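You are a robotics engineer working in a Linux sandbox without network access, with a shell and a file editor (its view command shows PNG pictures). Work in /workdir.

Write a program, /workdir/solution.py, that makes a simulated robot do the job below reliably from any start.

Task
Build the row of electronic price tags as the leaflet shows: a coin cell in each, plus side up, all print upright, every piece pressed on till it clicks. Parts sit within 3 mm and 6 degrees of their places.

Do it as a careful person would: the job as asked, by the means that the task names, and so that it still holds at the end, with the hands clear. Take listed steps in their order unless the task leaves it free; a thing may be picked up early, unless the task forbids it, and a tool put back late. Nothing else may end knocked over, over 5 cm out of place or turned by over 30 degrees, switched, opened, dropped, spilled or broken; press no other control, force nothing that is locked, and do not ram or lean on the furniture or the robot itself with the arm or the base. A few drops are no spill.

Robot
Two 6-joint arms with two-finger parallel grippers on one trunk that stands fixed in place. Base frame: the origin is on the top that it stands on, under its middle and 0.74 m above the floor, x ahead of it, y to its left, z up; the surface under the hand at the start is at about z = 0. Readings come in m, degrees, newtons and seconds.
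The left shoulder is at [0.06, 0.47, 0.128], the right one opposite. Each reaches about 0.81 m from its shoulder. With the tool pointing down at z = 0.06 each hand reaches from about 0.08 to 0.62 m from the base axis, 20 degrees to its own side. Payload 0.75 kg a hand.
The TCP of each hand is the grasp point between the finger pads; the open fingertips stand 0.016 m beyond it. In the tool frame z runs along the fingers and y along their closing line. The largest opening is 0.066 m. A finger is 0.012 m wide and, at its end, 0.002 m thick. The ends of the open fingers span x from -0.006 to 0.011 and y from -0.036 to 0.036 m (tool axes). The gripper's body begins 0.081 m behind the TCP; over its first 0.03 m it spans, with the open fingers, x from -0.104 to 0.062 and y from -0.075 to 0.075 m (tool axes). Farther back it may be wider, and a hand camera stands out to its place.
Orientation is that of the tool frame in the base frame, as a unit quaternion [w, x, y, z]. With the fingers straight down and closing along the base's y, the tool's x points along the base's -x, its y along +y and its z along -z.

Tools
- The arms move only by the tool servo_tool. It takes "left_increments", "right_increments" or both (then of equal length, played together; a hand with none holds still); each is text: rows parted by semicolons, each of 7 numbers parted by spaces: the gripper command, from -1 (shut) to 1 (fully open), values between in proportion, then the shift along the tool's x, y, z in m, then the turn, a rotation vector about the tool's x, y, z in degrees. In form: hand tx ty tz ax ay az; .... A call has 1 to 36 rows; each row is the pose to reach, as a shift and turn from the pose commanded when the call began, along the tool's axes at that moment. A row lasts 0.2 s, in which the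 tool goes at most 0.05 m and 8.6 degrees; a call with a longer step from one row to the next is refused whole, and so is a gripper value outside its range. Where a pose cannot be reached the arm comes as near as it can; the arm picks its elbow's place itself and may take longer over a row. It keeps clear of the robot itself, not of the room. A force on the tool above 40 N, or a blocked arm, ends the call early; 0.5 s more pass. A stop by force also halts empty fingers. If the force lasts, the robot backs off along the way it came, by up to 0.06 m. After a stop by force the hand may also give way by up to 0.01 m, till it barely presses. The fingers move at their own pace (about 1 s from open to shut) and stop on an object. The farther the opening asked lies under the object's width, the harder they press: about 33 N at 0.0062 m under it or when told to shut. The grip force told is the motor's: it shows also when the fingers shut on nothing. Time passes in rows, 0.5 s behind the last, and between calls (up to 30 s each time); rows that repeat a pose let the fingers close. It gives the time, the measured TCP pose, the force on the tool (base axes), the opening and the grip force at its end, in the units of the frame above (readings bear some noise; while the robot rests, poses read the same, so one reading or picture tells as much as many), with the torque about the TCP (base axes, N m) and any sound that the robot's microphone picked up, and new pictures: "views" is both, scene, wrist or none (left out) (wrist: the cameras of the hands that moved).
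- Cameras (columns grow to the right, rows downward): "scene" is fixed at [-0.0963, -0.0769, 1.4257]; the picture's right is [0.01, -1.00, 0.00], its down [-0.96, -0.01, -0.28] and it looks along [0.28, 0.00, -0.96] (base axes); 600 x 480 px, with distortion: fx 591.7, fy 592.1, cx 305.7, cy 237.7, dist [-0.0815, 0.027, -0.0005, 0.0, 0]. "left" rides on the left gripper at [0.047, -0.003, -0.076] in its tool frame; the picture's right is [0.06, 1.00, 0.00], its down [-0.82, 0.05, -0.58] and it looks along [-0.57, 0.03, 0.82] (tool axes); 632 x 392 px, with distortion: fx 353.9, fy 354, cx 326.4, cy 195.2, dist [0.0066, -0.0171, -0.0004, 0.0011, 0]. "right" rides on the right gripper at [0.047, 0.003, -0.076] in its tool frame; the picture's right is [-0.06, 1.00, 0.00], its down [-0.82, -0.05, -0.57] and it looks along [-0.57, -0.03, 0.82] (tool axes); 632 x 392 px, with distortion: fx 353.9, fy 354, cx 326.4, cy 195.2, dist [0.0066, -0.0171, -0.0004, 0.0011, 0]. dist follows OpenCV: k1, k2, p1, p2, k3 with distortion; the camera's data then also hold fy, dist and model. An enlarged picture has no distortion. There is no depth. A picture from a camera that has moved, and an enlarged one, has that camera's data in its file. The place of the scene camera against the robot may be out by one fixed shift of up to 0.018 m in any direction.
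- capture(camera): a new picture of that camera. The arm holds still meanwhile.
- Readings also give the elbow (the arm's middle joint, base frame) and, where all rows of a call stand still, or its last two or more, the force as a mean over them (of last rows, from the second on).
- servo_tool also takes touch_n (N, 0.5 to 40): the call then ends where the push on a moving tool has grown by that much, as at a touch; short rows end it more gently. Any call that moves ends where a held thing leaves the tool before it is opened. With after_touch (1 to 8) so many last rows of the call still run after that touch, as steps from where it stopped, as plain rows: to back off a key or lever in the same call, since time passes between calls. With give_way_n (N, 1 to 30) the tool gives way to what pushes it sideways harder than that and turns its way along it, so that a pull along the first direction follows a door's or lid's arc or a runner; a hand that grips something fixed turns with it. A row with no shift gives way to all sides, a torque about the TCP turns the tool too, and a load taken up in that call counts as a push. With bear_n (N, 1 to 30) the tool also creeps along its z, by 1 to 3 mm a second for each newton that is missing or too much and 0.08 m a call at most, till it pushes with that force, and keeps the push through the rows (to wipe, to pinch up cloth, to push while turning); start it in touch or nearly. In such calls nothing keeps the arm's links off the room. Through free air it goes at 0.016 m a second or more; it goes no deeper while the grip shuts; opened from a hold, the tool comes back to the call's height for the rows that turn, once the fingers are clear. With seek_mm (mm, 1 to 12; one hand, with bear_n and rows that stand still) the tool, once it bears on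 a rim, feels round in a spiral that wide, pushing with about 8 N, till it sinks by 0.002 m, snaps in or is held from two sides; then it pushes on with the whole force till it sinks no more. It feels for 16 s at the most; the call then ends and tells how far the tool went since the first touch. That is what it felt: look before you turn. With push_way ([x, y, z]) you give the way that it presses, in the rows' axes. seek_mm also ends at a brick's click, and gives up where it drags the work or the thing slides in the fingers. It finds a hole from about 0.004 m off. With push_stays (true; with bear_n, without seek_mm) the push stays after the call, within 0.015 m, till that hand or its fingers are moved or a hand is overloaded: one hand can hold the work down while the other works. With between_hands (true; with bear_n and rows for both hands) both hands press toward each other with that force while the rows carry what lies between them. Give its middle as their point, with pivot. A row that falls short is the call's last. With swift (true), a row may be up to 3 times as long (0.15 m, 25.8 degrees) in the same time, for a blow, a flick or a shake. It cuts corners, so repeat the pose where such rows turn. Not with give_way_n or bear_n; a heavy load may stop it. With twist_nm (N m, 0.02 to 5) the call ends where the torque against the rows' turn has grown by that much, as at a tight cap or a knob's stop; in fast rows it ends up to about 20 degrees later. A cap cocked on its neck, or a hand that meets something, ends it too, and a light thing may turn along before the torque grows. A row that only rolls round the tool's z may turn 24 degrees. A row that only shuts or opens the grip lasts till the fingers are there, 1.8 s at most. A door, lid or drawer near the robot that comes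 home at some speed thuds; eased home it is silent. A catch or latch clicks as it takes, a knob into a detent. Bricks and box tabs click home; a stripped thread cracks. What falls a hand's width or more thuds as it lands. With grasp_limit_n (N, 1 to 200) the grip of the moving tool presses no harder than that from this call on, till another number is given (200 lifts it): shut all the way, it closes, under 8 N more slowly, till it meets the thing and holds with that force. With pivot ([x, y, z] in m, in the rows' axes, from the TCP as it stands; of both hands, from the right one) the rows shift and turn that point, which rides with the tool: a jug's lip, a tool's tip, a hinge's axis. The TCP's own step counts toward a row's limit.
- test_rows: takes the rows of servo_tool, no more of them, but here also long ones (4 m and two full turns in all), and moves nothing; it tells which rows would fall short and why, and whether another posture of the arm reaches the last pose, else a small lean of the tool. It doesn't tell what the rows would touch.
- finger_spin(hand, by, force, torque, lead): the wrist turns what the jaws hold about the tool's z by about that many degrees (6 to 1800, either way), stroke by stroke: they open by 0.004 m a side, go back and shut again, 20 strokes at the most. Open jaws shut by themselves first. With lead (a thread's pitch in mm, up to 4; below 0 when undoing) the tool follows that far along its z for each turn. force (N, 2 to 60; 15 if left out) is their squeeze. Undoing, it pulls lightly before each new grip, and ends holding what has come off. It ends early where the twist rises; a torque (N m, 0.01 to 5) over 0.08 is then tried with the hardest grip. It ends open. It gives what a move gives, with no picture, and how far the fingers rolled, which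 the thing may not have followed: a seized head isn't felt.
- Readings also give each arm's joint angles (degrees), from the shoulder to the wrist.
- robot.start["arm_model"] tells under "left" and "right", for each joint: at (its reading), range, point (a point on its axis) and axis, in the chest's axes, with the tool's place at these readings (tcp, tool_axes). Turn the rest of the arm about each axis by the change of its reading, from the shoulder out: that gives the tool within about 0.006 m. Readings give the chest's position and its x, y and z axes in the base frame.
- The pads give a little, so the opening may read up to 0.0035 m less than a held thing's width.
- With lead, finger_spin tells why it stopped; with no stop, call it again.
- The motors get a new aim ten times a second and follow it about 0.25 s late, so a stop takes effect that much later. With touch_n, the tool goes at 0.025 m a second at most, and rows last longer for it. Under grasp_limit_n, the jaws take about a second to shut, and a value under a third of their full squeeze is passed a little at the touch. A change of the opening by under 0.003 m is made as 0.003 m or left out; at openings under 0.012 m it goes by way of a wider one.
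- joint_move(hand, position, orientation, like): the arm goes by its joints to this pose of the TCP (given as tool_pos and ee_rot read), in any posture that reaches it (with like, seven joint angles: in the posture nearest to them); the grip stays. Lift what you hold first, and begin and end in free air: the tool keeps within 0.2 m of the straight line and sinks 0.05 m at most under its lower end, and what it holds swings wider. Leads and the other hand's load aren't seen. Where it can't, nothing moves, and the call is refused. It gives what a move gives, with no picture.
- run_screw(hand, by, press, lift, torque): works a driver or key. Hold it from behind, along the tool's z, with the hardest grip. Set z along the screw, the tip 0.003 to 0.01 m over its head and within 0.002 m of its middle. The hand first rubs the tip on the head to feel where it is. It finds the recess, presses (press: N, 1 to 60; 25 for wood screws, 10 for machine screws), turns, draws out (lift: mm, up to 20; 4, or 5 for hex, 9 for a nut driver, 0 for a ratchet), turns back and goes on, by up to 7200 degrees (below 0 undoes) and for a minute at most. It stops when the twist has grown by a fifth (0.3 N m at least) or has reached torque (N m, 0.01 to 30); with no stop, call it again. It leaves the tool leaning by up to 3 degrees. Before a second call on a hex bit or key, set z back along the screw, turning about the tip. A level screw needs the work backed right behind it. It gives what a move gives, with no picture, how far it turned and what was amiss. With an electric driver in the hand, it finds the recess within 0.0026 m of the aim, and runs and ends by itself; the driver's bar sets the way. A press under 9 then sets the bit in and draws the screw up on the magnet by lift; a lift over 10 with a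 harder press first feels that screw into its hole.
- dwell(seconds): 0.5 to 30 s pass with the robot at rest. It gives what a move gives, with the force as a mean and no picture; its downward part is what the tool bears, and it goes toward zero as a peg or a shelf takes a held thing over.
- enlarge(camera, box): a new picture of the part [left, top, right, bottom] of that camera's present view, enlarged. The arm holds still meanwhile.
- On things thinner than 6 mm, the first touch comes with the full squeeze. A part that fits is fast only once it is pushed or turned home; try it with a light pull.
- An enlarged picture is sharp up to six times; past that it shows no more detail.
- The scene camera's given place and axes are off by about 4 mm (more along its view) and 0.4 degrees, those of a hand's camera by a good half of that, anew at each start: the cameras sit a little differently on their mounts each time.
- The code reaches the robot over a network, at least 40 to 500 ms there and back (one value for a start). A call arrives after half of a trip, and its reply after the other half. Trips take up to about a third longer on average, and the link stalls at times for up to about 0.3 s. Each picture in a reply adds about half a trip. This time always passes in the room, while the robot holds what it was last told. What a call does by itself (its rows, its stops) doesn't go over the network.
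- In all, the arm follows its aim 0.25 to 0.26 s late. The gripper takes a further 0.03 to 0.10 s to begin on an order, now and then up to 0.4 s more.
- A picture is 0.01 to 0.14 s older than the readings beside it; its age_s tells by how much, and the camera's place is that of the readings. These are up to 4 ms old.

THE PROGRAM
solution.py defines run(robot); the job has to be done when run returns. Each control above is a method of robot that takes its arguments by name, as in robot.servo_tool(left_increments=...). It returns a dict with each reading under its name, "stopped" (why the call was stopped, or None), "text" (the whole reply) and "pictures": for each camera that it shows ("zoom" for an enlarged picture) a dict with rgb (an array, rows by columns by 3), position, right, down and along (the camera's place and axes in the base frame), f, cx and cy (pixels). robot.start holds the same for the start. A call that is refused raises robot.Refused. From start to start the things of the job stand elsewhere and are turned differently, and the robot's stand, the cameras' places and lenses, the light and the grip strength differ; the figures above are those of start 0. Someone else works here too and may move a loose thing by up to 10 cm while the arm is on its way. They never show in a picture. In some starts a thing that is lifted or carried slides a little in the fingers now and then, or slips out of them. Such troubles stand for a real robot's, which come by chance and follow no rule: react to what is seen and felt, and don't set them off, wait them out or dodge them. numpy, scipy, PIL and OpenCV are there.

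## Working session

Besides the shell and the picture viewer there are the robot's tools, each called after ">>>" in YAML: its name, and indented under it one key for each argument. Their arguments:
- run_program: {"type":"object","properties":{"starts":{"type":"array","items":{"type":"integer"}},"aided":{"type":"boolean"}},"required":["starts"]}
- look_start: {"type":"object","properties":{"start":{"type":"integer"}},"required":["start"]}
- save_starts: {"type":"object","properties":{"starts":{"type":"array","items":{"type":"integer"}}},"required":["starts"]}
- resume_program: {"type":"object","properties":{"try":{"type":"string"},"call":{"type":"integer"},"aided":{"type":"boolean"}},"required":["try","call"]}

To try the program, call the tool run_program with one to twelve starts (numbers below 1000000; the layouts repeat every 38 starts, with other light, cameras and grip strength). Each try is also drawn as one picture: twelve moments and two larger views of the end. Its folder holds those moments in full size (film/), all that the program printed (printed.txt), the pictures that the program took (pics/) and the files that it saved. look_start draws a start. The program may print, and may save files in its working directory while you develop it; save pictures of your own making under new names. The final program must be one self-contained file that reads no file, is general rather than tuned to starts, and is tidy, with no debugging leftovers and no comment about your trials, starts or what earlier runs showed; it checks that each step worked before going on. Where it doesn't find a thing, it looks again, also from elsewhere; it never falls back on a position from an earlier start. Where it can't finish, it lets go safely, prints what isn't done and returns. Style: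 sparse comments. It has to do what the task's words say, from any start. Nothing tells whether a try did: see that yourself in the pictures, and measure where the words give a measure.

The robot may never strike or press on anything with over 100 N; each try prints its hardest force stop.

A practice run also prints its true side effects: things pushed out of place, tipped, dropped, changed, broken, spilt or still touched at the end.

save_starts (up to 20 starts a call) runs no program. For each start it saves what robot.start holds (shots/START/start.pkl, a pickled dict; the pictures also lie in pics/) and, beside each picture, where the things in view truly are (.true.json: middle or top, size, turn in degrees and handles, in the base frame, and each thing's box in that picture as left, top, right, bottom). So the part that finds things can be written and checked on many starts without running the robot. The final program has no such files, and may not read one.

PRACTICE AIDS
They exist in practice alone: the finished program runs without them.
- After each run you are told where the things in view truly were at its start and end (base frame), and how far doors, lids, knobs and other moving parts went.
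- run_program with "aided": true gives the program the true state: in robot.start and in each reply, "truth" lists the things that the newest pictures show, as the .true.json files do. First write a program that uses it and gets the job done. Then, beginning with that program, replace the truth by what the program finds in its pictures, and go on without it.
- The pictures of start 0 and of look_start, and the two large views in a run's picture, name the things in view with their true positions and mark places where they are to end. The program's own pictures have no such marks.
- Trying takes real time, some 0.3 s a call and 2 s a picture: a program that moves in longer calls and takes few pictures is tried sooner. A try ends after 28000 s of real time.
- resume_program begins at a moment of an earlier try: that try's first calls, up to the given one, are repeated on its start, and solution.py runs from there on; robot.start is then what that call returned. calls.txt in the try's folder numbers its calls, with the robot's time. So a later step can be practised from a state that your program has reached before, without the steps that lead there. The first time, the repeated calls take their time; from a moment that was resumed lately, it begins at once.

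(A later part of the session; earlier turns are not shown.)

View /workdir/dev/m.png

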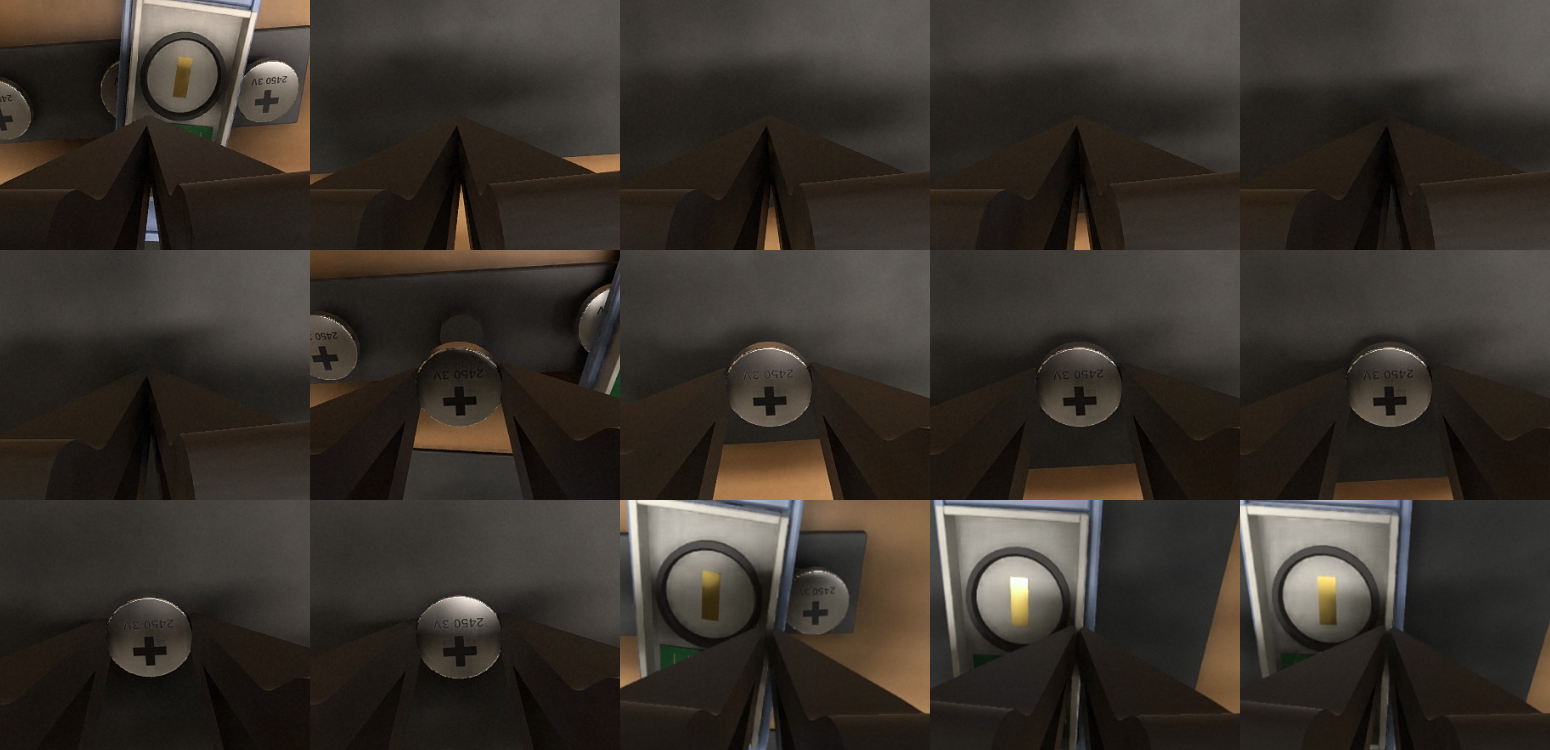

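```bash
cd /workdir; ls; ls src dev runs; wc -l src/*.py; cat src/a_base.py src/b_models.py
```

```text
__pycache__
dev
pics
runs
shots
solution.py
src
start0
dev:
a2.py
a3.py
a4.py
build.sh
cal.py
cal2.py
e1.py
e2.py
e3.py
e4.py
karm.py
kin.py
lib.py
log.py
m.png
m2.png
mont.py
pv.py
rec.py
rect.py
t1.py
t2.py
t3.py
t4.py
t5.py
t6.py
t7.py
tab.py
tab2.py
x1.py
x2.py
x3.py
x4.py
xlib.py

runs:
004_start1
005_start1
006_start1
007_start1
008_start1
009_start0
009_start12
009_start13
009_start17
009_start19
009_start2
009_start25
009_start3
009_start31
009_start34
009_start5
009_start9
010_start0
011_start0
012_start0
013_start0

src:
a_base.py
b_models.py
c_fit.py
d_belief.py
e_arm.py
f_room.py
h_job.py
   94 src/a_base.py
  117 src/b_models.py
  180 src/c_fit.py
   80 src/d_belief.py
  176 src/e_arm.py
   62 src/f_room.py
  271 src/h_job.py
  980 total
"""Builds the row of electronic price tags with two arms and their hand cameras."""
import cv2
import numpy as np
from scipy import linalg, ndimage
from scipy.spatial.transform import Rotation

MM = 0.001
DEG = np.pi / 180
EX, EY, EZ = np.eye(3)
RNG = np.random.default_rng(0)
norm = np.linalg.norm


# ---------------------------------------------------------------- poses

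def rot(v):
    return Rotation.from_rotvec(v).as_matrix()


def rotvec(R):
    return Rotation.from_matrix(R[:3, :3]).as_rotvec()


def rz(a):
    c, s = np.cos(a), np.sin(a)
    return np.array([[c, -s, 0], [s, c, 0], [0, 0, 1]])


def ry(a):
    c, s = np.cos(a), np.sin(a)
    return np.array([[c, 0, s], [0, 1, 0], [-s, 0, c]])


def pose(p=(0, 0, 0), R=None):
    T = np.eye(4)
    T[:3, 3] = p
    if R is not None:
        T[:3, :3] = R
    return T


def flat(x, y, z=0.0, yaw=0.0):
    return pose((x, y, z), rz(yaw))


def inv(T):
    return pose(-T[:3, :3].T @ T[:3, 3], T[:3, :3].T)


def apply(T, P):
    return np.asarray(P) @ T[:3, :3].T + T[:3, 3]


def twist(x):
    return pose(x[:3], rot(x[3:]))


def offset(A, B):
    """Shift and turn from A to B in A's axes."""
    D = inv(A) @ B
    return np.r_[D[:3, 3], rotvec(D)]


def adjoint(T):
    """Maps a small motion in T's own axes to one in the outer axes."""
    A = np.zeros((6, 6))
    A[:3, :3] = A[3:, 3:] = T[:3, :3]
    A[:3, 3:] = np.cross(T[:3, 3], T[:3, :3].T).T
    return A


def raised(T, dz):
    return pose(EZ * dz) @ T


def yaw_of(T):
    return np.arctan2(T[1, 0], T[0, 0])


def tilt_of(T):
    return np.arccos(np.clip(T[2, 2], -1, 1))


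def first(items):
    return items[0]


def wrap(a):
    return (a + np.pi) % (2 * np.pi) - np.pi


def spread(xy, z, tilt, yaw):
    """Covariance of a pose from deviations in mm and degrees."""
    return np.diag([xy * MM, xy * MM, z * MM, tilt * DEG, tilt * DEG, yaw * DEG]) ** 2


# ---------------------------------------------------------------- shapes of the parts
# Part frame: origin under the middle, x to the row's right, y to the print's top. Sizes in mm.

COLOUR = {k: np.array(v, float) for k, v in dict(
    wood=(180, 130, 82), mat=(60, 60, 57), stand=(88, 86, 82), paper=(215, 203, 185),
    rib=(140, 150, 182), floor=(118, 127, 156), white=(200, 192, 172), tray=(172, 164, 148),
    ring=(50, 48, 48), board=(38, 108, 52), chip=(38, 34, 32), gold=(215, 175, 75),
    screen=(185, 183, 163), header=(58, 56, 54), steel=(165, 155, 140), pink=(210, 70, 128),
    yellow=(220, 184, 48), orange=(215, 108, 42), green=(52, 135, 66), red=(180, 42, 36),
    black=(52, 51, 50)).items()}
SIDE_SHADE = 0.62


def box(x0, x1, y0, y1, z0, z1, colour):
    return np.array([x0, y0, z0]) * MM, np.array([x1, y1, z1]) * MM, None, colour


def tube(x, inner, outer, z0, z1, colour):
    return box(x - outer, x + outer, -outer, outer, z0, z1, colour)[:2] + (inner * MM, colour)


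def frame(hx, hy, wall, z0, z1, colour):
    return [box(-hx, hx, hy - wall, hy, z0, z1, colour), box(-hx, hx, -hy, wall - hy, z0, z1, colour),
            box(-hx, wall - hx, -hy, hy, z0, z1, colour), box(hx - wall, hx, -hy, hy, z0, z1, colour)]


class Shape:
    """Upright boxes and tubes, with points along their edges."""

    def __init__(self, solids):
        self.solids = solids
        self.lo = np.array([s[0] for s in solids])
        self.hi = np.array([s[1] for s in solids])
        self.colours = np.array([COLOUR[s[3]] for s in solids])
        self.size = self.hi.max(0) - self.lo.min(0)
        self.corners = np.array([(-1, -1, 0), (1, -1, 0), (1, 1, 0), (-1, 1, 0)]) * self.size / 2
        edges = [e for s in solids for e in self.edges_of(*s[:3])]
        self.points = np.vstack([e[0] for e in edges])
        self.tangents = np.vstack([e[1] for e in edges])

    @staticmethod
    def edges_of(lo, hi, inner):
        levels = (lo[2], hi[2]) if hi[2] - lo[2] > 1.2 * MM else (hi[2],)
        if inner is not None:
            a = np.arange(48) * np.pi / 24
            c, s, mid = np.cos(a), np.sin(a), (lo + hi) / 2
            for r in filter(None, (inner, (hi[0] - lo[0]) / 2)):
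                for z in levels:
                    yield np.c_[mid[0] + r * c, mid[1] + r * s, z + 0 * a], np.c_[-s, c, 0 * a]
            return
        for k in range(3):
            n = int((hi[k] - lo[k]) / (1.7 * MM))
            if n < (4 if k == 2 else 2):
                continue
            along = np.linspace(lo[k], hi[k], n + 2)[1:-1]
            ends = [(lo[0], hi[0]), (lo[1], hi[1]), levels]
            ends[k] = (0,)
            for corner in [(x, y, z) for x in ends[0] for y in ends[1] for z in ends[2]]:
                t = np.eye(3)[k]
                yield corner + along[:, None] * t, np.tile(t, (n, 1))

    def shifted(self, p):
        return [(lo + p, hi + p, inner, colour) for lo, hi, inner, colour in self.solids]

    def cast(self, origin, rays):
        """Distance and colour of each ray's first hit; inf where it misses."""
        rays = np.where(np.abs(rays) < 1e-9, 1e-9, rays)
        best, colour = np.full(len(rays), np.inf), np.zeros((len(rays), 3))
        recip = 1 / rays.T
        for (lo, hi, inner, _), tint in zip(self.solids, self.colours):
            a, b = (lo - origin)[:, None] * recip, (hi - origin)[:, None] * recip
            near, far = np.minimum(a, b), np.maximum(a, b)
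            enter, leave = near.max(0), far.min(0)
            if inner is not None:
                o, d2 = (origin - (lo + hi) / 2)[:2], (rays[:, :2] ** 2).sum(1)
                mid = -(rays[:, :2] @ o) / d2
                miss2 = o @ o - mid ** 2 * d2
                half, hole = (np.sqrt(np.maximum(r * r - miss2, 0) / d2) for r in ((hi[0] - lo[0]) / 2, inner))
                enter, leave = np.maximum(near[2], mid - half), np.minimum(far[2], mid + half)
                enter = np.where(np.abs(enter - mid) < hole, mid + hole, enter)
            hit = (enter < leave) & (enter > 0) & (enter < best)
            best[hit] = enter[hit]
            colour[hit] = tint * np.where(enter[hit] > near[2][hit], SIDE_SHADE, 1.0)[:, None]
        return best, colour


def front_shape(colour):
    return Shape([box(-36, 36, -19, 19, FRONT_LIP, 9, colour), box(-33.8, 33.8, -16.8, 16.8, 0, FRONT_LIP, colour),
                  box(-30.3, 30.3, -14.7, 6, 9, 9.1, "screen"), box(-30.3, 30.3, 6, 14.7, 9, 9.1, "header")])


FRONT_LIP = 3.0
RING_X = -12.0
CELL_SEAT, FRONT_SEAT = 2.0, 8.0
TAG_X = (-135.0, -57.0, 57.0, 135.0)
STOP_X = (-185.0, 185.0)
RIB_X = [s * x for x in (18, 96, 174, 196) for s in (-1, 1)]
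RAIL_FLOOR = 4.0
CELL_X = (-75.0, -25.0, 25.0, 75.0)
STAND_TOP = 13.0
FRONTS = ("orange", "green", "red", "black")
SHAPES = {
    "rail": Shape([box(-198.4, 198.4, -22.4, 22.4, 0, RAIL_FLOOR, "floor"),
                   box(-198.4, 198.4, 19.6, 22.4, 0, 7, "rib"), box(-198.4, 198.4, -22.4, -19.6, 0, 7, "rib")]
                  + [box(x - 2.4, x + 2.4, -19.6, 19.6, RAIL_FLOOR, 7, "rib") for x in RIB_X]),
    "back": Shape(frame(36, 19, 1.8, 0, 11, "white")
                  + [box(-34.2, 34.2, -17.2, 17.2, 0, 2, "tray"), tube(RING_X, 12.9, 15.2, 2, 5, "ring"),
                     box(RING_X - 7, RING_X + 7, -2.5, 2.5, 2, 2.3, "gold"), box(5.3, 33.3, -15.5, 15.5, 2, 3.2, "board"),
                     box(13.7, 24.5, -5.2, 5.2, 3.2, 3.3, "chip")]),
    "cell": Shape([tube(0, 0, 12.25, 0, 5, "steel")]),
    "stand": Shape([box(-100, 100, -20, 20, 0, 4, "stand")]),
    "flag": Shape([box(-15, 15, -19, 19, 0, 16, "pink"), box(-14.3, 14.3, 15.4, 18.2, 16, 16.1, "white")]),
    "stop": Shape([box(-8, 8, -19, 19, 0, 16, "yellow")]),
    **{colour: front_shape(colour) for colour in FRONTS},
}
```

```bash
cd /workdir; cat src/c_fit.py src/d_belief.py
```

```text
# ---------------------------------------------------------------- fitting shapes to a picture

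TIP = np.array([0.003, 0, 0.016])
# One finger's outline in the tool frame, y counted from its pad.
FINGER = np.array([[-13, 0, -52], [-1.9, 0, 16], [8.3, 0, 16], [8.5, 2, 16], [13.7, 24.7, -19.5],
                   [17, 26, -19.5], [17, 90, -19.5], [-13, 90, -52]]) * MM


def finger_outlines(gap):
    return [(FINGER + EY * gap / 2) * (1, side, 1) for side in (1, -1)]


class View:
    """A hand camera's picture. Poses in it are in the tool frame."""

    def __init__(self, picture, mount, gap):
        self.rgb = picture["rgb"].astype(np.float32)
        self.f = np.array([picture["f"], picture.get("fy", picture["f"])])
        self.centre = np.array([picture["cx"], picture["cy"]])
        self.dist = np.array(picture.get("dist", np.zeros(5)), float)
        self.gap = gap
        self.sharp = cv2.GaussianBlur(self.rgb, (0, 0), 0.7)
        self.soft = cv2.GaussianBlur(self.rgb, (0, 0), 2.5)
        self.set_mount(mount)

    def set_mount(self, mount):
        self.mount, self.to_camera = mount, inv(mount)
        hidden = np.zeros(self.rgb.shape[:2], np.uint8)
        for outline in finger_outlines(self.gap):
            Q = apply(self.to_camera, outline)
            cv2.fillPoly(hidden, [np.int32(Q[:, :2] / Q[:, 2:] * self.f + self.centre)], 1)
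        hidden[[0, -1]] = hidden[:, [0, -1]] = 1
        self.clear = cv2.distanceTransform(1 - hidden, cv2.DIST_L2, 3)

    def project(self, P):
        Q = apply(self.to_camera, P)
        z = np.maximum(Q[..., 2], 1e-3)
        x, y = np.clip(Q[..., 0] / z, -1.5, 1.5), np.clip(Q[..., 1] / z, -1.5, 1.5)
        k1, k2, p1, p2, k3 = self.dist
        r2 = x * x + y * y
        k = 1 + r2 * (k1 + r2 * (k2 + r2 * k3))
        return np.stack([x * k + 2 * p1 * x * y + p2 * (r2 + 2 * x * x),
                         y * k + p1 * (r2 + 2 * y * y) + 2 * p2 * x * y], -1) * self.f + self.centre

    @staticmethod
    def read(image, uv):
        return cv2.remap(image, uv.astype(np.float32), None, cv2.INTER_LINEAR)

    def sees(self, uv, margin=4):
        u = np.clip(uv[..., 0], 0, self.clear.shape[1] - 1).astype(int)
        v = np.clip(uv[..., 1], 0, self.clear.shape[0] - 1).astype(int)
        return self.clear[v, u] > margin


def contrast(a, b):
    return 2 * (a - b) / (a + b + 16)


def visible_edges(view, shape, T, others=()):
    """Edge points that show, with the colour steps expected across them over wood and over the mat."""
    P, t = apply(T, shape.points), shape.tangents @ T[:3, :3].T
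    eye = view.mount[:3, 3]
    keep = view.sees(view.project(P)) & (norm(P - eye, axis=1) < 0.55)
    P, t, index = P[keep], t[keep], np.flatnonzero(keep)
    far = norm(P - eye, axis=1)
    ray = (P - eye) / far[:, None]
    across = np.cross(ray, t)
    length = norm(across, axis=1)
    across /= np.maximum(length, 1e-9)[:, None]
    rays = np.vstack([ray + across * px / view.f[0] for px in (0.05, -0.05, 1.5, -1.5)])
    depth, colour = shape.cast(apply(inv(T), eye), rays @ T[:3, :3])
    depth, colour = depth.reshape(4, -1), colour.reshape(4, -1, 3)
    keep = (np.abs(depth[:2].min(0) - far) < 0.5 * MM) & (length > 0.3)
    keep &= (np.abs(colour[0] - colour[1]).sum(1) > 1) & (RNG.random(len(far)) < length * 0.16 / far + 0.15)
    P, index, across, ray, far = P[keep], index[keep], across[keep], ray[keep], far[keep]
    depth, colour, keep = depth[2:, keep], colour[2:, keep], np.ones(len(P), bool)
    rays = np.vstack([ray + across * px / view.f[0] for px in (1.5, -1.5, 4, -4)])
    for other, To in others:
        hit, tint = other.cast(apply(inv(To), eye), rays @ To[:3, :3])
        hit, tint = hit.reshape(4, -1), tint.reshape(4, -1, 3)
        keep &= hit[2:].min(0) > far - 2.5 * MM
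        colour, depth = np.where((hit[:2] < depth)[..., None], tint[:2], colour), np.minimum(depth, hit[:2])
    steps = []
    for ground in ("wood", "mat"):
        sides = np.where(np.isinf(depth)[..., None], COLOUR[ground] * 0.85, colour)
        steps.append(contrast(sides[0], sides[1]))
    steps = np.stack(steps, 1)
    keep &= norm(steps, axis=2).max(1) > 0.15
    return shape.points[index[keep]], shape.tangents[index[keep]], across[keep] @ T[:3, :3], steps[keep]


class Edges:
    """How well the picture shows each expected edge, at offsets along the edge's normal."""

    def __init__(self, view, T, points, tangents, across, steps, reach):
        P, R = apply(T, points), T[:3, :3]
        self.uv = uv = view.project(P)
        moves = np.stack([view.project(P + R[:, k] * 1e-5) - uv for k in range(3)], -1) / 1e-5
        along = np.einsum("nik,nk->ni", moves, tangents)
        along /= norm(along, axis=1)[:, None]
        normal = np.c_[-along[:, 1], along[:, 0]]
        pull = np.einsum("ni,nik->nk", normal, moves)
        sign = np.sign((pull * across).sum(1))[:, None]
        self.normal, pull = normal * sign, pull * sign
        self.J = np.c_[pull, np.cross(points, pull)]
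        self.reach = reach
        grid = uv[:, None] + np.arange(-reach - 1, reach + 2)[:, None] * self.normal[:, None]
        line = sum(view.read(view.sharp, grid + k * along[:, None]) for k in (-2, 0, 2)) / 3
        slope = line[:, 2:] - line[:, :-2]
        level = view.read(view.soft, grid[:, 1:-1]) + 8
        size = norm(steps, axis=2) + 1e-6
        way = steps / size[..., None]
        step = slope / level
        match = np.einsum("nkc,ngc->nkg", step, way)
        stray = np.sqrt(np.maximum((step ** 2).sum(2)[..., None] - match ** 2, 0))
        score = np.clip(match - 0.6 * stray, 0, None) / (0.18 * size[:, None] + 0.03)
        ground = score.argmax(2)[..., None]
        self.score = np.tanh(score.max(2)) * view.sees(grid[:, 1:-1], 3)
        self.raw = np.take_along_axis(np.einsum("nkc,ngc->nkg", slope, way), ground, 2)[..., 0]

    def peaks(self):
        a, b, c = self.raw[:, :-2], self.raw[:, 1:-1], self.raw[:, 2:]
        is_peak = (b > a) & (b >= c)
        place = np.arange(1 - self.reach, self.reach) + 0.5 * (c - a) / np.where(is_peak, 2 * b - a - c, np.inf)
        return place, self.score[:, 1:-1] * is_peak

    def search(self, root):
        """The best small motion by ever narrower random draws; root is the prior's square root."""
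        A, rows = self.J @ root, np.arange(len(self.J))
        drawn, width = np.zeros((1, 6)), np.eye(6) * 1.2
        for count, blur in ((1500, 0.16), (700, 0.1), (500, 0.06), (400, 0.04), (300, 0.02)):
            table = ndimage.maximum_filter1d(self.score, 1 + 2 * int(blur * self.reach), axis=1)
            table = ndimage.gaussian_filter1d(table, 0.7 + blur * self.reach / 2, axis=1)
            table[:, [0, -1]] = 0
            x = np.vstack([drawn, drawn[RNG.integers(len(drawn), size=count)] + RNG.normal(size=(count, 6)) @ width])
            k = np.clip(np.rint(x @ A.T).astype(int) + self.reach, 0, 2 * self.reach)
            value = table[rows, k].mean(1) - 0.004 * (x ** 2).sum(1)
            drawn = x[np.argsort(-value)[:20]]
            width = np.linalg.cholesky(np.linalg.inv(A.T @ A / len(A) / (blur * self.reach / 2.5) ** 2 + 4 * np.eye(6))).T
        return root @ drawn[0]

    def refine(self, prior, mean):
        place, weight = self.peaks()
        x = np.zeros(6)
        for sigma in (2.2, 1.6, 1.2, 0.9, 0.8, 0.7):
            near = weight * np.exp(-0.5 * ((place - (self.J @ x)[:, None]) / sigma) ** 2)
            total = near.sum(1) + 1e-9
            w = total / (total + 0.15) / 2.0
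            info, pull = self.J.T @ (self.J * w[:, None]), self.J.T @ (w * (near * place).sum(1) / total)
            x = np.linalg.solve(info + prior, pull + prior @ mean)
        self.found = (weight * (np.abs(place - (self.J @ x)[:, None]) < 1.5)).max(1) > 0.25
        return x, info, pull - info @ x


class Fit:
    """Pose of a shape in a view, near a guess of known covariance."""

    def __init__(self, view, shape, guess, cov, others=()):
        root, prior = np.linalg.cholesky(cov), np.linalg.inv(cov)
        self.T, self.quality, self.count = guess, 0.0, 0
        for stage in range(4):
            if stage < 3:
                seen = visible_edges(view, shape, self.T, others)
            if len(seen[0]) < 12:
                self.quality = 0.0
                return
            if stage == 0:
                few = [a[::1 + len(a) // 350] for a in seen]
                reach = 2.5 * norm(Edges(view, self.T, *few, 2).J @ root, axis=1).mean()
                x = Edges(view, self.T, *few, int(np.clip(reach, 8, 70))).search(root)
            else:
                self.edges = Edges(view, self.T, *seen, 7)
                x, info, pull = self.edges.refine(prior, offset(self.T, guess))
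                self.quality, self.count = self.edges.found.mean(), len(seen[0])
            self.T = self.T @ twist(x)
        self.middle = seen[0].mean(0)
        self.cov = np.linalg.inv(info + np.linalg.inv(spread(50, 50, 50, 50)))
        self.rest = self.cov @ pull


# ---------------------------------------------------------------- what is known of the things and the arms

class Belief:
    """One Kalman filter over the arms' own errors and the poses of all things."""

    def __init__(self):
        self.P, self.members = np.zeros((0, 0)), []

    def add(self, member, cov):
        member.index = np.arange(len(self.P), len(self.P) + len(cov))
        self.P = linalg.block_diag(self.P, cov)
        self.members.append(member)

    def rows(self, *blocks):
        H = np.zeros((6, len(self.P)))
        for index, block in blocks:
            H[:, index] += block
        return H

    def spread(self, H):
        return H @ self.P @ H.T

    def assign(self, index, H, noise):
        """The errors at index become H times all errors, plus noise."""
        cross = H @ self.P
        self.P[index], self.P[:, index] = cross, cross.T
        self.P[np.ix_(index, index)] = cross @ H.T + noise

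    def loosen(self, index, noise):
        self.P[np.ix_(index, index)] += noise

    def surprise(self, H, residual, noise):
        return residual @ np.linalg.solve(self.spread(H) + noise, residual)

    def update(self, H, residual, noise):
        cross = self.P @ H.T
        gain = np.linalg.solve(H @ cross + noise, cross.T).T
        self.P -= gain @ cross.T
        self.P = (self.P + self.P.T) / 2
        step = gain @ residual
        for member in self.members:
            member.correct(step[member.index])


class Thing:
    """T is in the base frame, or in the frame of its carrier: an arm's tool or another thing."""

    def __init__(self, belief, kind, T, cov, carrier=None):
        self.belief, self.kind, self.shape, self.T, self.carrier = belief, kind, SHAPES[kind], T, carrier
        self.covered = False
        belief.add(self, cov)

    def correct(self, step):
        self.T = self.T @ twist(step)

    @property
    def pose(self):
        return self.T if self.carrier is None else self.carrier.pose @ self.T

    def near(self, point, distance):
        return norm(np.maximum(np.abs(apply(inv(self.pose), point)) - self.shape.size / 2, 0)[:2]) < distance

    def slopes(self):
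        H = self.belief.rows((self.index, np.eye(6)))
        return H if self.carrier is None else H + adjoint(inv(self.T)) @ self.carrier.slopes()

    def seen_from(self, other):
        G = inv(other.pose) @ self.pose
        return G, self.slopes() - adjoint(inv(G)) @ other.slopes()

    def hand_over(self, carrier, noise):
        self.T, H = (self.pose, self.slopes()) if carrier is None else self.seen_from(carrier)
        self.carrier = carrier
        self.belief.assign(self.index, H, noise)

    def reset(self, T, cov, carrier=None):
        self.T, self.carrier = T, carrier
        self.belief.assign(self.index, self.belief.rows(), cov)
```

```bash
cd /workdir; cat src/e_arm.py src/f_room.py
```

```text
# ---------------------------------------------------------------- the arms

class Linkage:
    LOW = np.array([-170, -100, 16, -170, -100, -172]) * DEG
    HIGH = np.array([170, 68, 175, 170, 123, 172]) * DEG

    def __init__(self, start, hand):
        model = start["arm_model"][hand]
        points = np.array(model["point"] + [model["tcp"]])[[1, 3, 5, 7]]
        links = np.diff(points, axis=0)
        self.shoulder = points[0] + start["chest position"]
        self.upper, self.fore, self.hand = norm(links, axis=1)
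        self.crank = np.arccos(links[0, 2] / self.upper) - model["at"][1] * DEG

    def chain(self, q):
        """Tool pose, and a point and the direction of each joint's axis."""
        waist = rz(q[0])
        forearm = waist @ ry(q[1] + q[2])
        rolled = forearm @ rz(q[3])
        R = rolled @ ry(q[4]) @ rz(q[5])
        elbow = self.shoulder + waist @ ry(q[1] + self.crank)[:, 2] * self.upper
        wrist = elbow + forearm[:, 2] * self.fore
        return (pose(wrist + R[:, 2] * self.hand, R), np.array([self.shoulder] * 2 + [elbow] + [wrist] * 3),
                np.array([EZ, waist[:, 1], waist[:, 1], forearm[:, 2], rolled[:, 1], R[:, 2]]))

    def forward(self, q):
        return self.chain(q)[0]

    def jacobian(self, q):
        """Motion of the tool in its own axes for each joint."""
        T, points, axes = self.chain(q)
        return np.c_[np.cross(axes, T[:3, 3] - points) @ T[:3, :3], axes @ T[:3, :3]].T

    def inverse(self, T):
        w = T[:3, 3] - T[:3, 2] * self.hand - self.shoulder
        d, a, b = norm(w), self.upper, self.fore
        bend = np.arccos(np.clip((d * d - a * a - b * b) / (2 * a * b), -1, 1))
        lift = np.arctan2(np.hypot(w[0], w[1]), w[2]) - np.arctan2(b * np.sin(bend), a + b * np.cos(bend))
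        waist = np.arctan2(w[1], w[0])
        W = (rz(waist) @ ry(lift + bend)).T @ T[:3, :3]
        return np.array([waist, lift - self.crank, bend + self.crank, np.arctan2(W[1, 2], W[0, 2]),
                         np.arccos(np.clip(W[2, 2], -1, 1)), np.arctan2(W[2, 1], -W[2, 0])])

    def sweep(self, q0, q1):
        """Joint rows between two postures, with the TCP on an arc round the shoulder."""
        ends = [self.forward(q)[:3, 3] - self.shoulder for q in (q0, q1)]
        a, b = (np.array([np.arctan2(p[1], p[0]), np.hypot(p[0], p[1]), p[2]]) for p in ends)
        count = int(max(norm(ends[1] - ends[0]) / 0.03, np.abs(q1 - q0).sum() / (8 * DEG))) + 1
        rows = []
        for t in np.linspace(0, 1, count + 1)[1:]:
            T, (turn, reach, height) = self.forward(q0 + (q1 - q0) * t), a + (b - a) * t
            T[:3, 3] = self.shoulder + rz(turn) @ (reach, 0, height)
            rows.append(self.inverse(T))
        return rows


class Arm:
    """Its errors are fixed joint offsets, play that changes as it moves, and the camera's seat."""
    OFFSET = np.array([1.0, 0.8, 0.8, 2.0, 1.5, 3.0]) * DEG
    PLAY = np.array([0.2, 0.2, 0.25, 0.3, 0.3, 0.3]) * DEG
    FRICTION = np.array([0.27, 0.7, 0.35, 0.12, 0.15, 0.22]) * DEG
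    STIFFNESS = np.array([30, 130, 150, 25, 40, 12.0])

    def __init__(self, robot, hand, belief):
        self.robot, self.hand, self.belief = robot, hand, belief
        self.side = 1 if hand == "left" else -1
        self.link = Linkage(robot.start, hand)
        self.offsets, self.play, self.q = np.zeros(6), np.zeros(6), None
        self.held, self.touching = None, False
        picture = robot.start["pictures"][hand]
        axes = Rotation.from_matrix(np.c_[picture["right"], picture["down"], picture["along"]]).as_matrix()
        self.mount = inv(self.read_pose(robot.start)) @ pose(picture["position"], axes)
        seat = adjoint(self.mount) @ spread(1.5, 1.5, 0.2, 0.2) @ adjoint(self.mount).T
        belief.add(self, linalg.block_diag(np.diag(self.OFFSET ** 2), np.diag(self.PLAY ** 2), seat))
        self.note(robot.start)
        self.aim, self.grip = self.q, 1.0
        self.lag = np.array([self.FRICTION, -self.FRICTION]) + np.array([0, 0.2, 0.55, 0, -0.1, 0]) * DEG

    def correct(self, step):
        self.offsets, self.play = self.offsets + step[:6], self.play + step[6:12]
        self.mount = twist(step[12:]) @ self.mount

    @property
    def error(self):
        return self.offsets + self.play

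    @property
    def pose(self):
        return self.link.forward(self.q + self.error)

    def slopes(self):
        J = self.link.jacobian(self.q + self.error)
        return self.belief.rows((self.index[:6], J), (self.index[6:12], J))

    def read_pose(self, reply):
        turn = Rotation.from_quat(np.roll(reply[self.hand + "_ee_rot"], -1))
        return pose(reply[self.hand + "_tool_pos"], turn.as_matrix())

    def note(self, reply):
        q = self.link.inverse(self.read_pose(reply))
        if self.q is not None:
            moved = np.abs(q - self.q)
            keep = np.exp(-(moved + 0.05 * moved.sum()) / (12 * DEG))
            self.play = self.play * keep
            index = self.index[6:12]
            self.belief.assign(index, self.belief.rows((index, np.diag(keep))), np.diag(self.PLAY ** 2 * (1 - keep ** 2)))
        self.q, self.reply, self.gap = q, reply, reply[self.hand + "_finger_gap"]

    def servo(self, aims, grip=None, **options):
        """Plays rows of commanded joint angles; False if it was stopped."""
        self.grip = self.grip if grip is None else grip
        for first in range(0, len(aims), 36):
            chunk, start = aims[first:first + 36], self.link.forward(self.aim)
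            rows = [np.r_[self.grip, offset(start, self.link.forward(q)) / np.repeat([1, DEG], 3)] for q in chunk]
            text = ";".join(" ".join(f"{v:.6f}" for v in row) for row in rows)
            self.note(self.robot.servo_tool(**{self.hand + "_increments": text}, **options))
            if self.reply["stopped"]:
                self.aim = self.q
                return False
            self.aim = chunk[-1]
        return True

    def aim_for(self, q, way=0):
        """The command that brings the joints to q against weight and friction, moving that way."""
        reach = norm((self.link.chain(q)[1][3] - self.link.shoulder)[:2])
        return q - self.lag.mean(0) + way * (self.lag[0] - self.lag[1]) / 2 - np.eye(6)[1] * 1.9 * DEG * reach

    def follow(self, path, grip=None):
        """Moves along rows of joint readings."""
        aims, slack, way, before = [], self.q, np.zeros(6), self.q
        for q in path:
            slack = np.clip(slack, q - 0.1 * DEG, q + 0.1 * DEG)
            way = (q - slack) / (0.1 * DEG)
            aims.append(self.aim_for(q, way))
        if not self.servo(self.subdivided(aims + [aims[-1], self.aim_for(path[-1])]), grip):
            return False
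        miss = np.clip(self.q - path[-1], -0.7 * DEG, 0.7 * DEG)
        if not self.touching:
            self.lag += 0.3 * miss * np.array([way < -0.9, way > 0.9]) * (np.abs(self.q - before) > 0.05 * DEG)
        return True

    def push(self, q, force):
        """Leans on what lies under the tool with about this force (base axes), from the posture q."""
        torque = self.link.jacobian(q)[:3].T @ (self.link.forward(q)[:3, :3].T @ force)
        aim = self.aim_for(q, np.clip(torque, -1, 1)) + torque / self.STIFFNESS
        return self.servo(self.subdivided(list(np.linspace(self.aim, aim, 6)[1:]) + [aim] * 3))

    def set_gap(self, gap):
        return self.servo([self.aim], grip=float(np.clip(gap / 0.033 - 1, -1, 1)))

    def heard(self, *words):
        return any(word in line for line in self.reply["text"].splitlines() if line.startswith("heard") for word in words)

    def subdivided(self, aims):
        rows, last = [], self.aim
        for q in aims:
            step = offset(self.link.forward(last), self.link.forward(q))
            count = int(max(norm(step[:3]) / 0.045, norm(step[3:]) / (8 * DEG))) + 1
            rows += list(np.linspace(last, q, count + 1)[1:])
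            last = q
        return rows

    def joints_for(self, T):
        return self.link.inverse(T) - self.error

    def straight(self, T, step=0.02, **options):
        start = self.pose
        change = offset(start, T)
        count = int(max(norm(change[:3]) / step, norm(change[3:]) / (5 * DEG))) + 1
        return self.follow([self.joints_for(start @ twist(change * t)) for t in np.linspace(0, 1, count + 1)[1:]], **options)

    def view(self):
        reply = self.robot.capture(camera=self.hand)
        return View(reply["pictures"][self.hand], self.mount, self.gap)


# ---------------------------------------------------------------- keeping clear of the room

MAP_STEP = 0.004
MAP_X, MAP_Y = np.arange(-0.12, 0.8, MAP_STEP), np.arange(-0.8, 0.8, MAP_STEP)
BOARD_TOP, BOARD_SLOPE = 0.265, np.tan(18 * DEG)
# Balls round the gripper: centre in the tool frame, and radius.
GRIPPER = np.array([(x, y, z, r) for z in (-0.09, -0.12) for x, y, r in (
    (-0.094, 0.02, 0.01), (-0.094, -0.02, 0.01), (-0.06, 0, 0.025), (0.052, 0.02, 0.012), (0.052, -0.02, 0.012),
    (0, 0.06, 0.02), (0, -0.06, 0.02))] + [(0.005, y, -0.02, 0.01) for y in (-0.045, 0.045)] + [(0, 0, -0.16, 0.045)])


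class Room:
    """Boards that lean back behind the work, side walls, the mast and the arms' bases."""

    def __init__(self, shoulders):
        self.shoulders = shoulders
        self.front = np.full(len(MAP_Y), 0.36)
        self.sides = [shoulders[1][1] - 0.15, shoulders[0][1] + 0.15]
        self.bare = np.zeros((len(MAP_X), len(MAP_Y)), bool)

    def clearance(self, arm, q):
        T, points, _ = arm.link.chain(q)
        shoulder, elbow, wrist = points[[0, 2, 3]]
        corner = shoulder + rz(q[0]) @ ry(q[1])[:, 2] * arm.link.upper * np.cos(arm.link.crank)
        x, y, z = np.vstack([apply(T, GRIPPER[:, :3]), wrist, (2 * wrist + elbow) / 3, corner]).T
        radius = np.r_[GRIPPER[:, 3], 0.045, 0.04, 0.04]
        board = np.maximum((np.interp(y, MAP_Y, self.front) + z * BOARD_SLOPE - x) * 0.95, z - BOARD_TOP)
        room = np.min([board, y - self.sides[0], self.sides[1] - y, np.hypot(x, y) - 0.025], axis=0) - radius
        hand = slice(len(GRIPPER))
        base = np.hypot(x[hand] - shoulder[0], y[hand] - shoulder[1]) - 0.075 - radius[hand]
        return min(room.min(), base.min(), (z - radius)[:14].min() - 0.015)

    def ease(self, arm, T):
        """How well the tool can work at T: 0 at best, below -3 not at all."""
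        q = arm.link.inverse(T)
        margin = np.minimum(q - arm.link.LOW, arm.link.HIGH - q).min()
        if margin < 7 * DEG or abs(q[3]) > 80 * DEG or abs(q[0]) > 120 * DEG:
            return -9.0
        return -max(0, 1 - self.clearance(arm, q) / 0.03) * 2 - max(0, 1 - (q[2] / DEG - 23) / 22)

    def route(self, arm, goal):
        """Joint rows to the goal, by way of points nearer the base where the direct sweep is tight."""
        link, start, best = arm.link, arm.q + arm.error, None

        def drawn(q, by):
            T = link.forward(q)
            out = (T[:3, 3] - link.shoulder) * (1, 1, 0)
            T[:3, 3] += out * (np.clip(0.31, norm(out) - by, norm(out) + by) / norm(out) - 1)
            return link.inverse(T)

        enough = min(0.025, self.clearance(arm, start) - 0.002, self.clearance(arm, goal) - 0.002)
        for first, last in ((0, 0), (0.05, 0), (0, 0.05), (0.06, 0.06), (0.12, 0.03), (0.03, 0.12), (0.12, 0.12), (0.3, 0.3)):
            vias = [start] + [drawn(q, by) for q, by in ((start, first), (goal, last)) if by] + [goal]
            rows = [q for a, b in zip(vias, vias[1:]) for q in link.sweep(a, b)]
            room = min(self.clearance(arm, q) for q in rows)
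            if best is None or room > best[0] + 0.002:
                best = room, rows
            if room > enough:
                break
        return [q - arm.error for q in best[1]]
```

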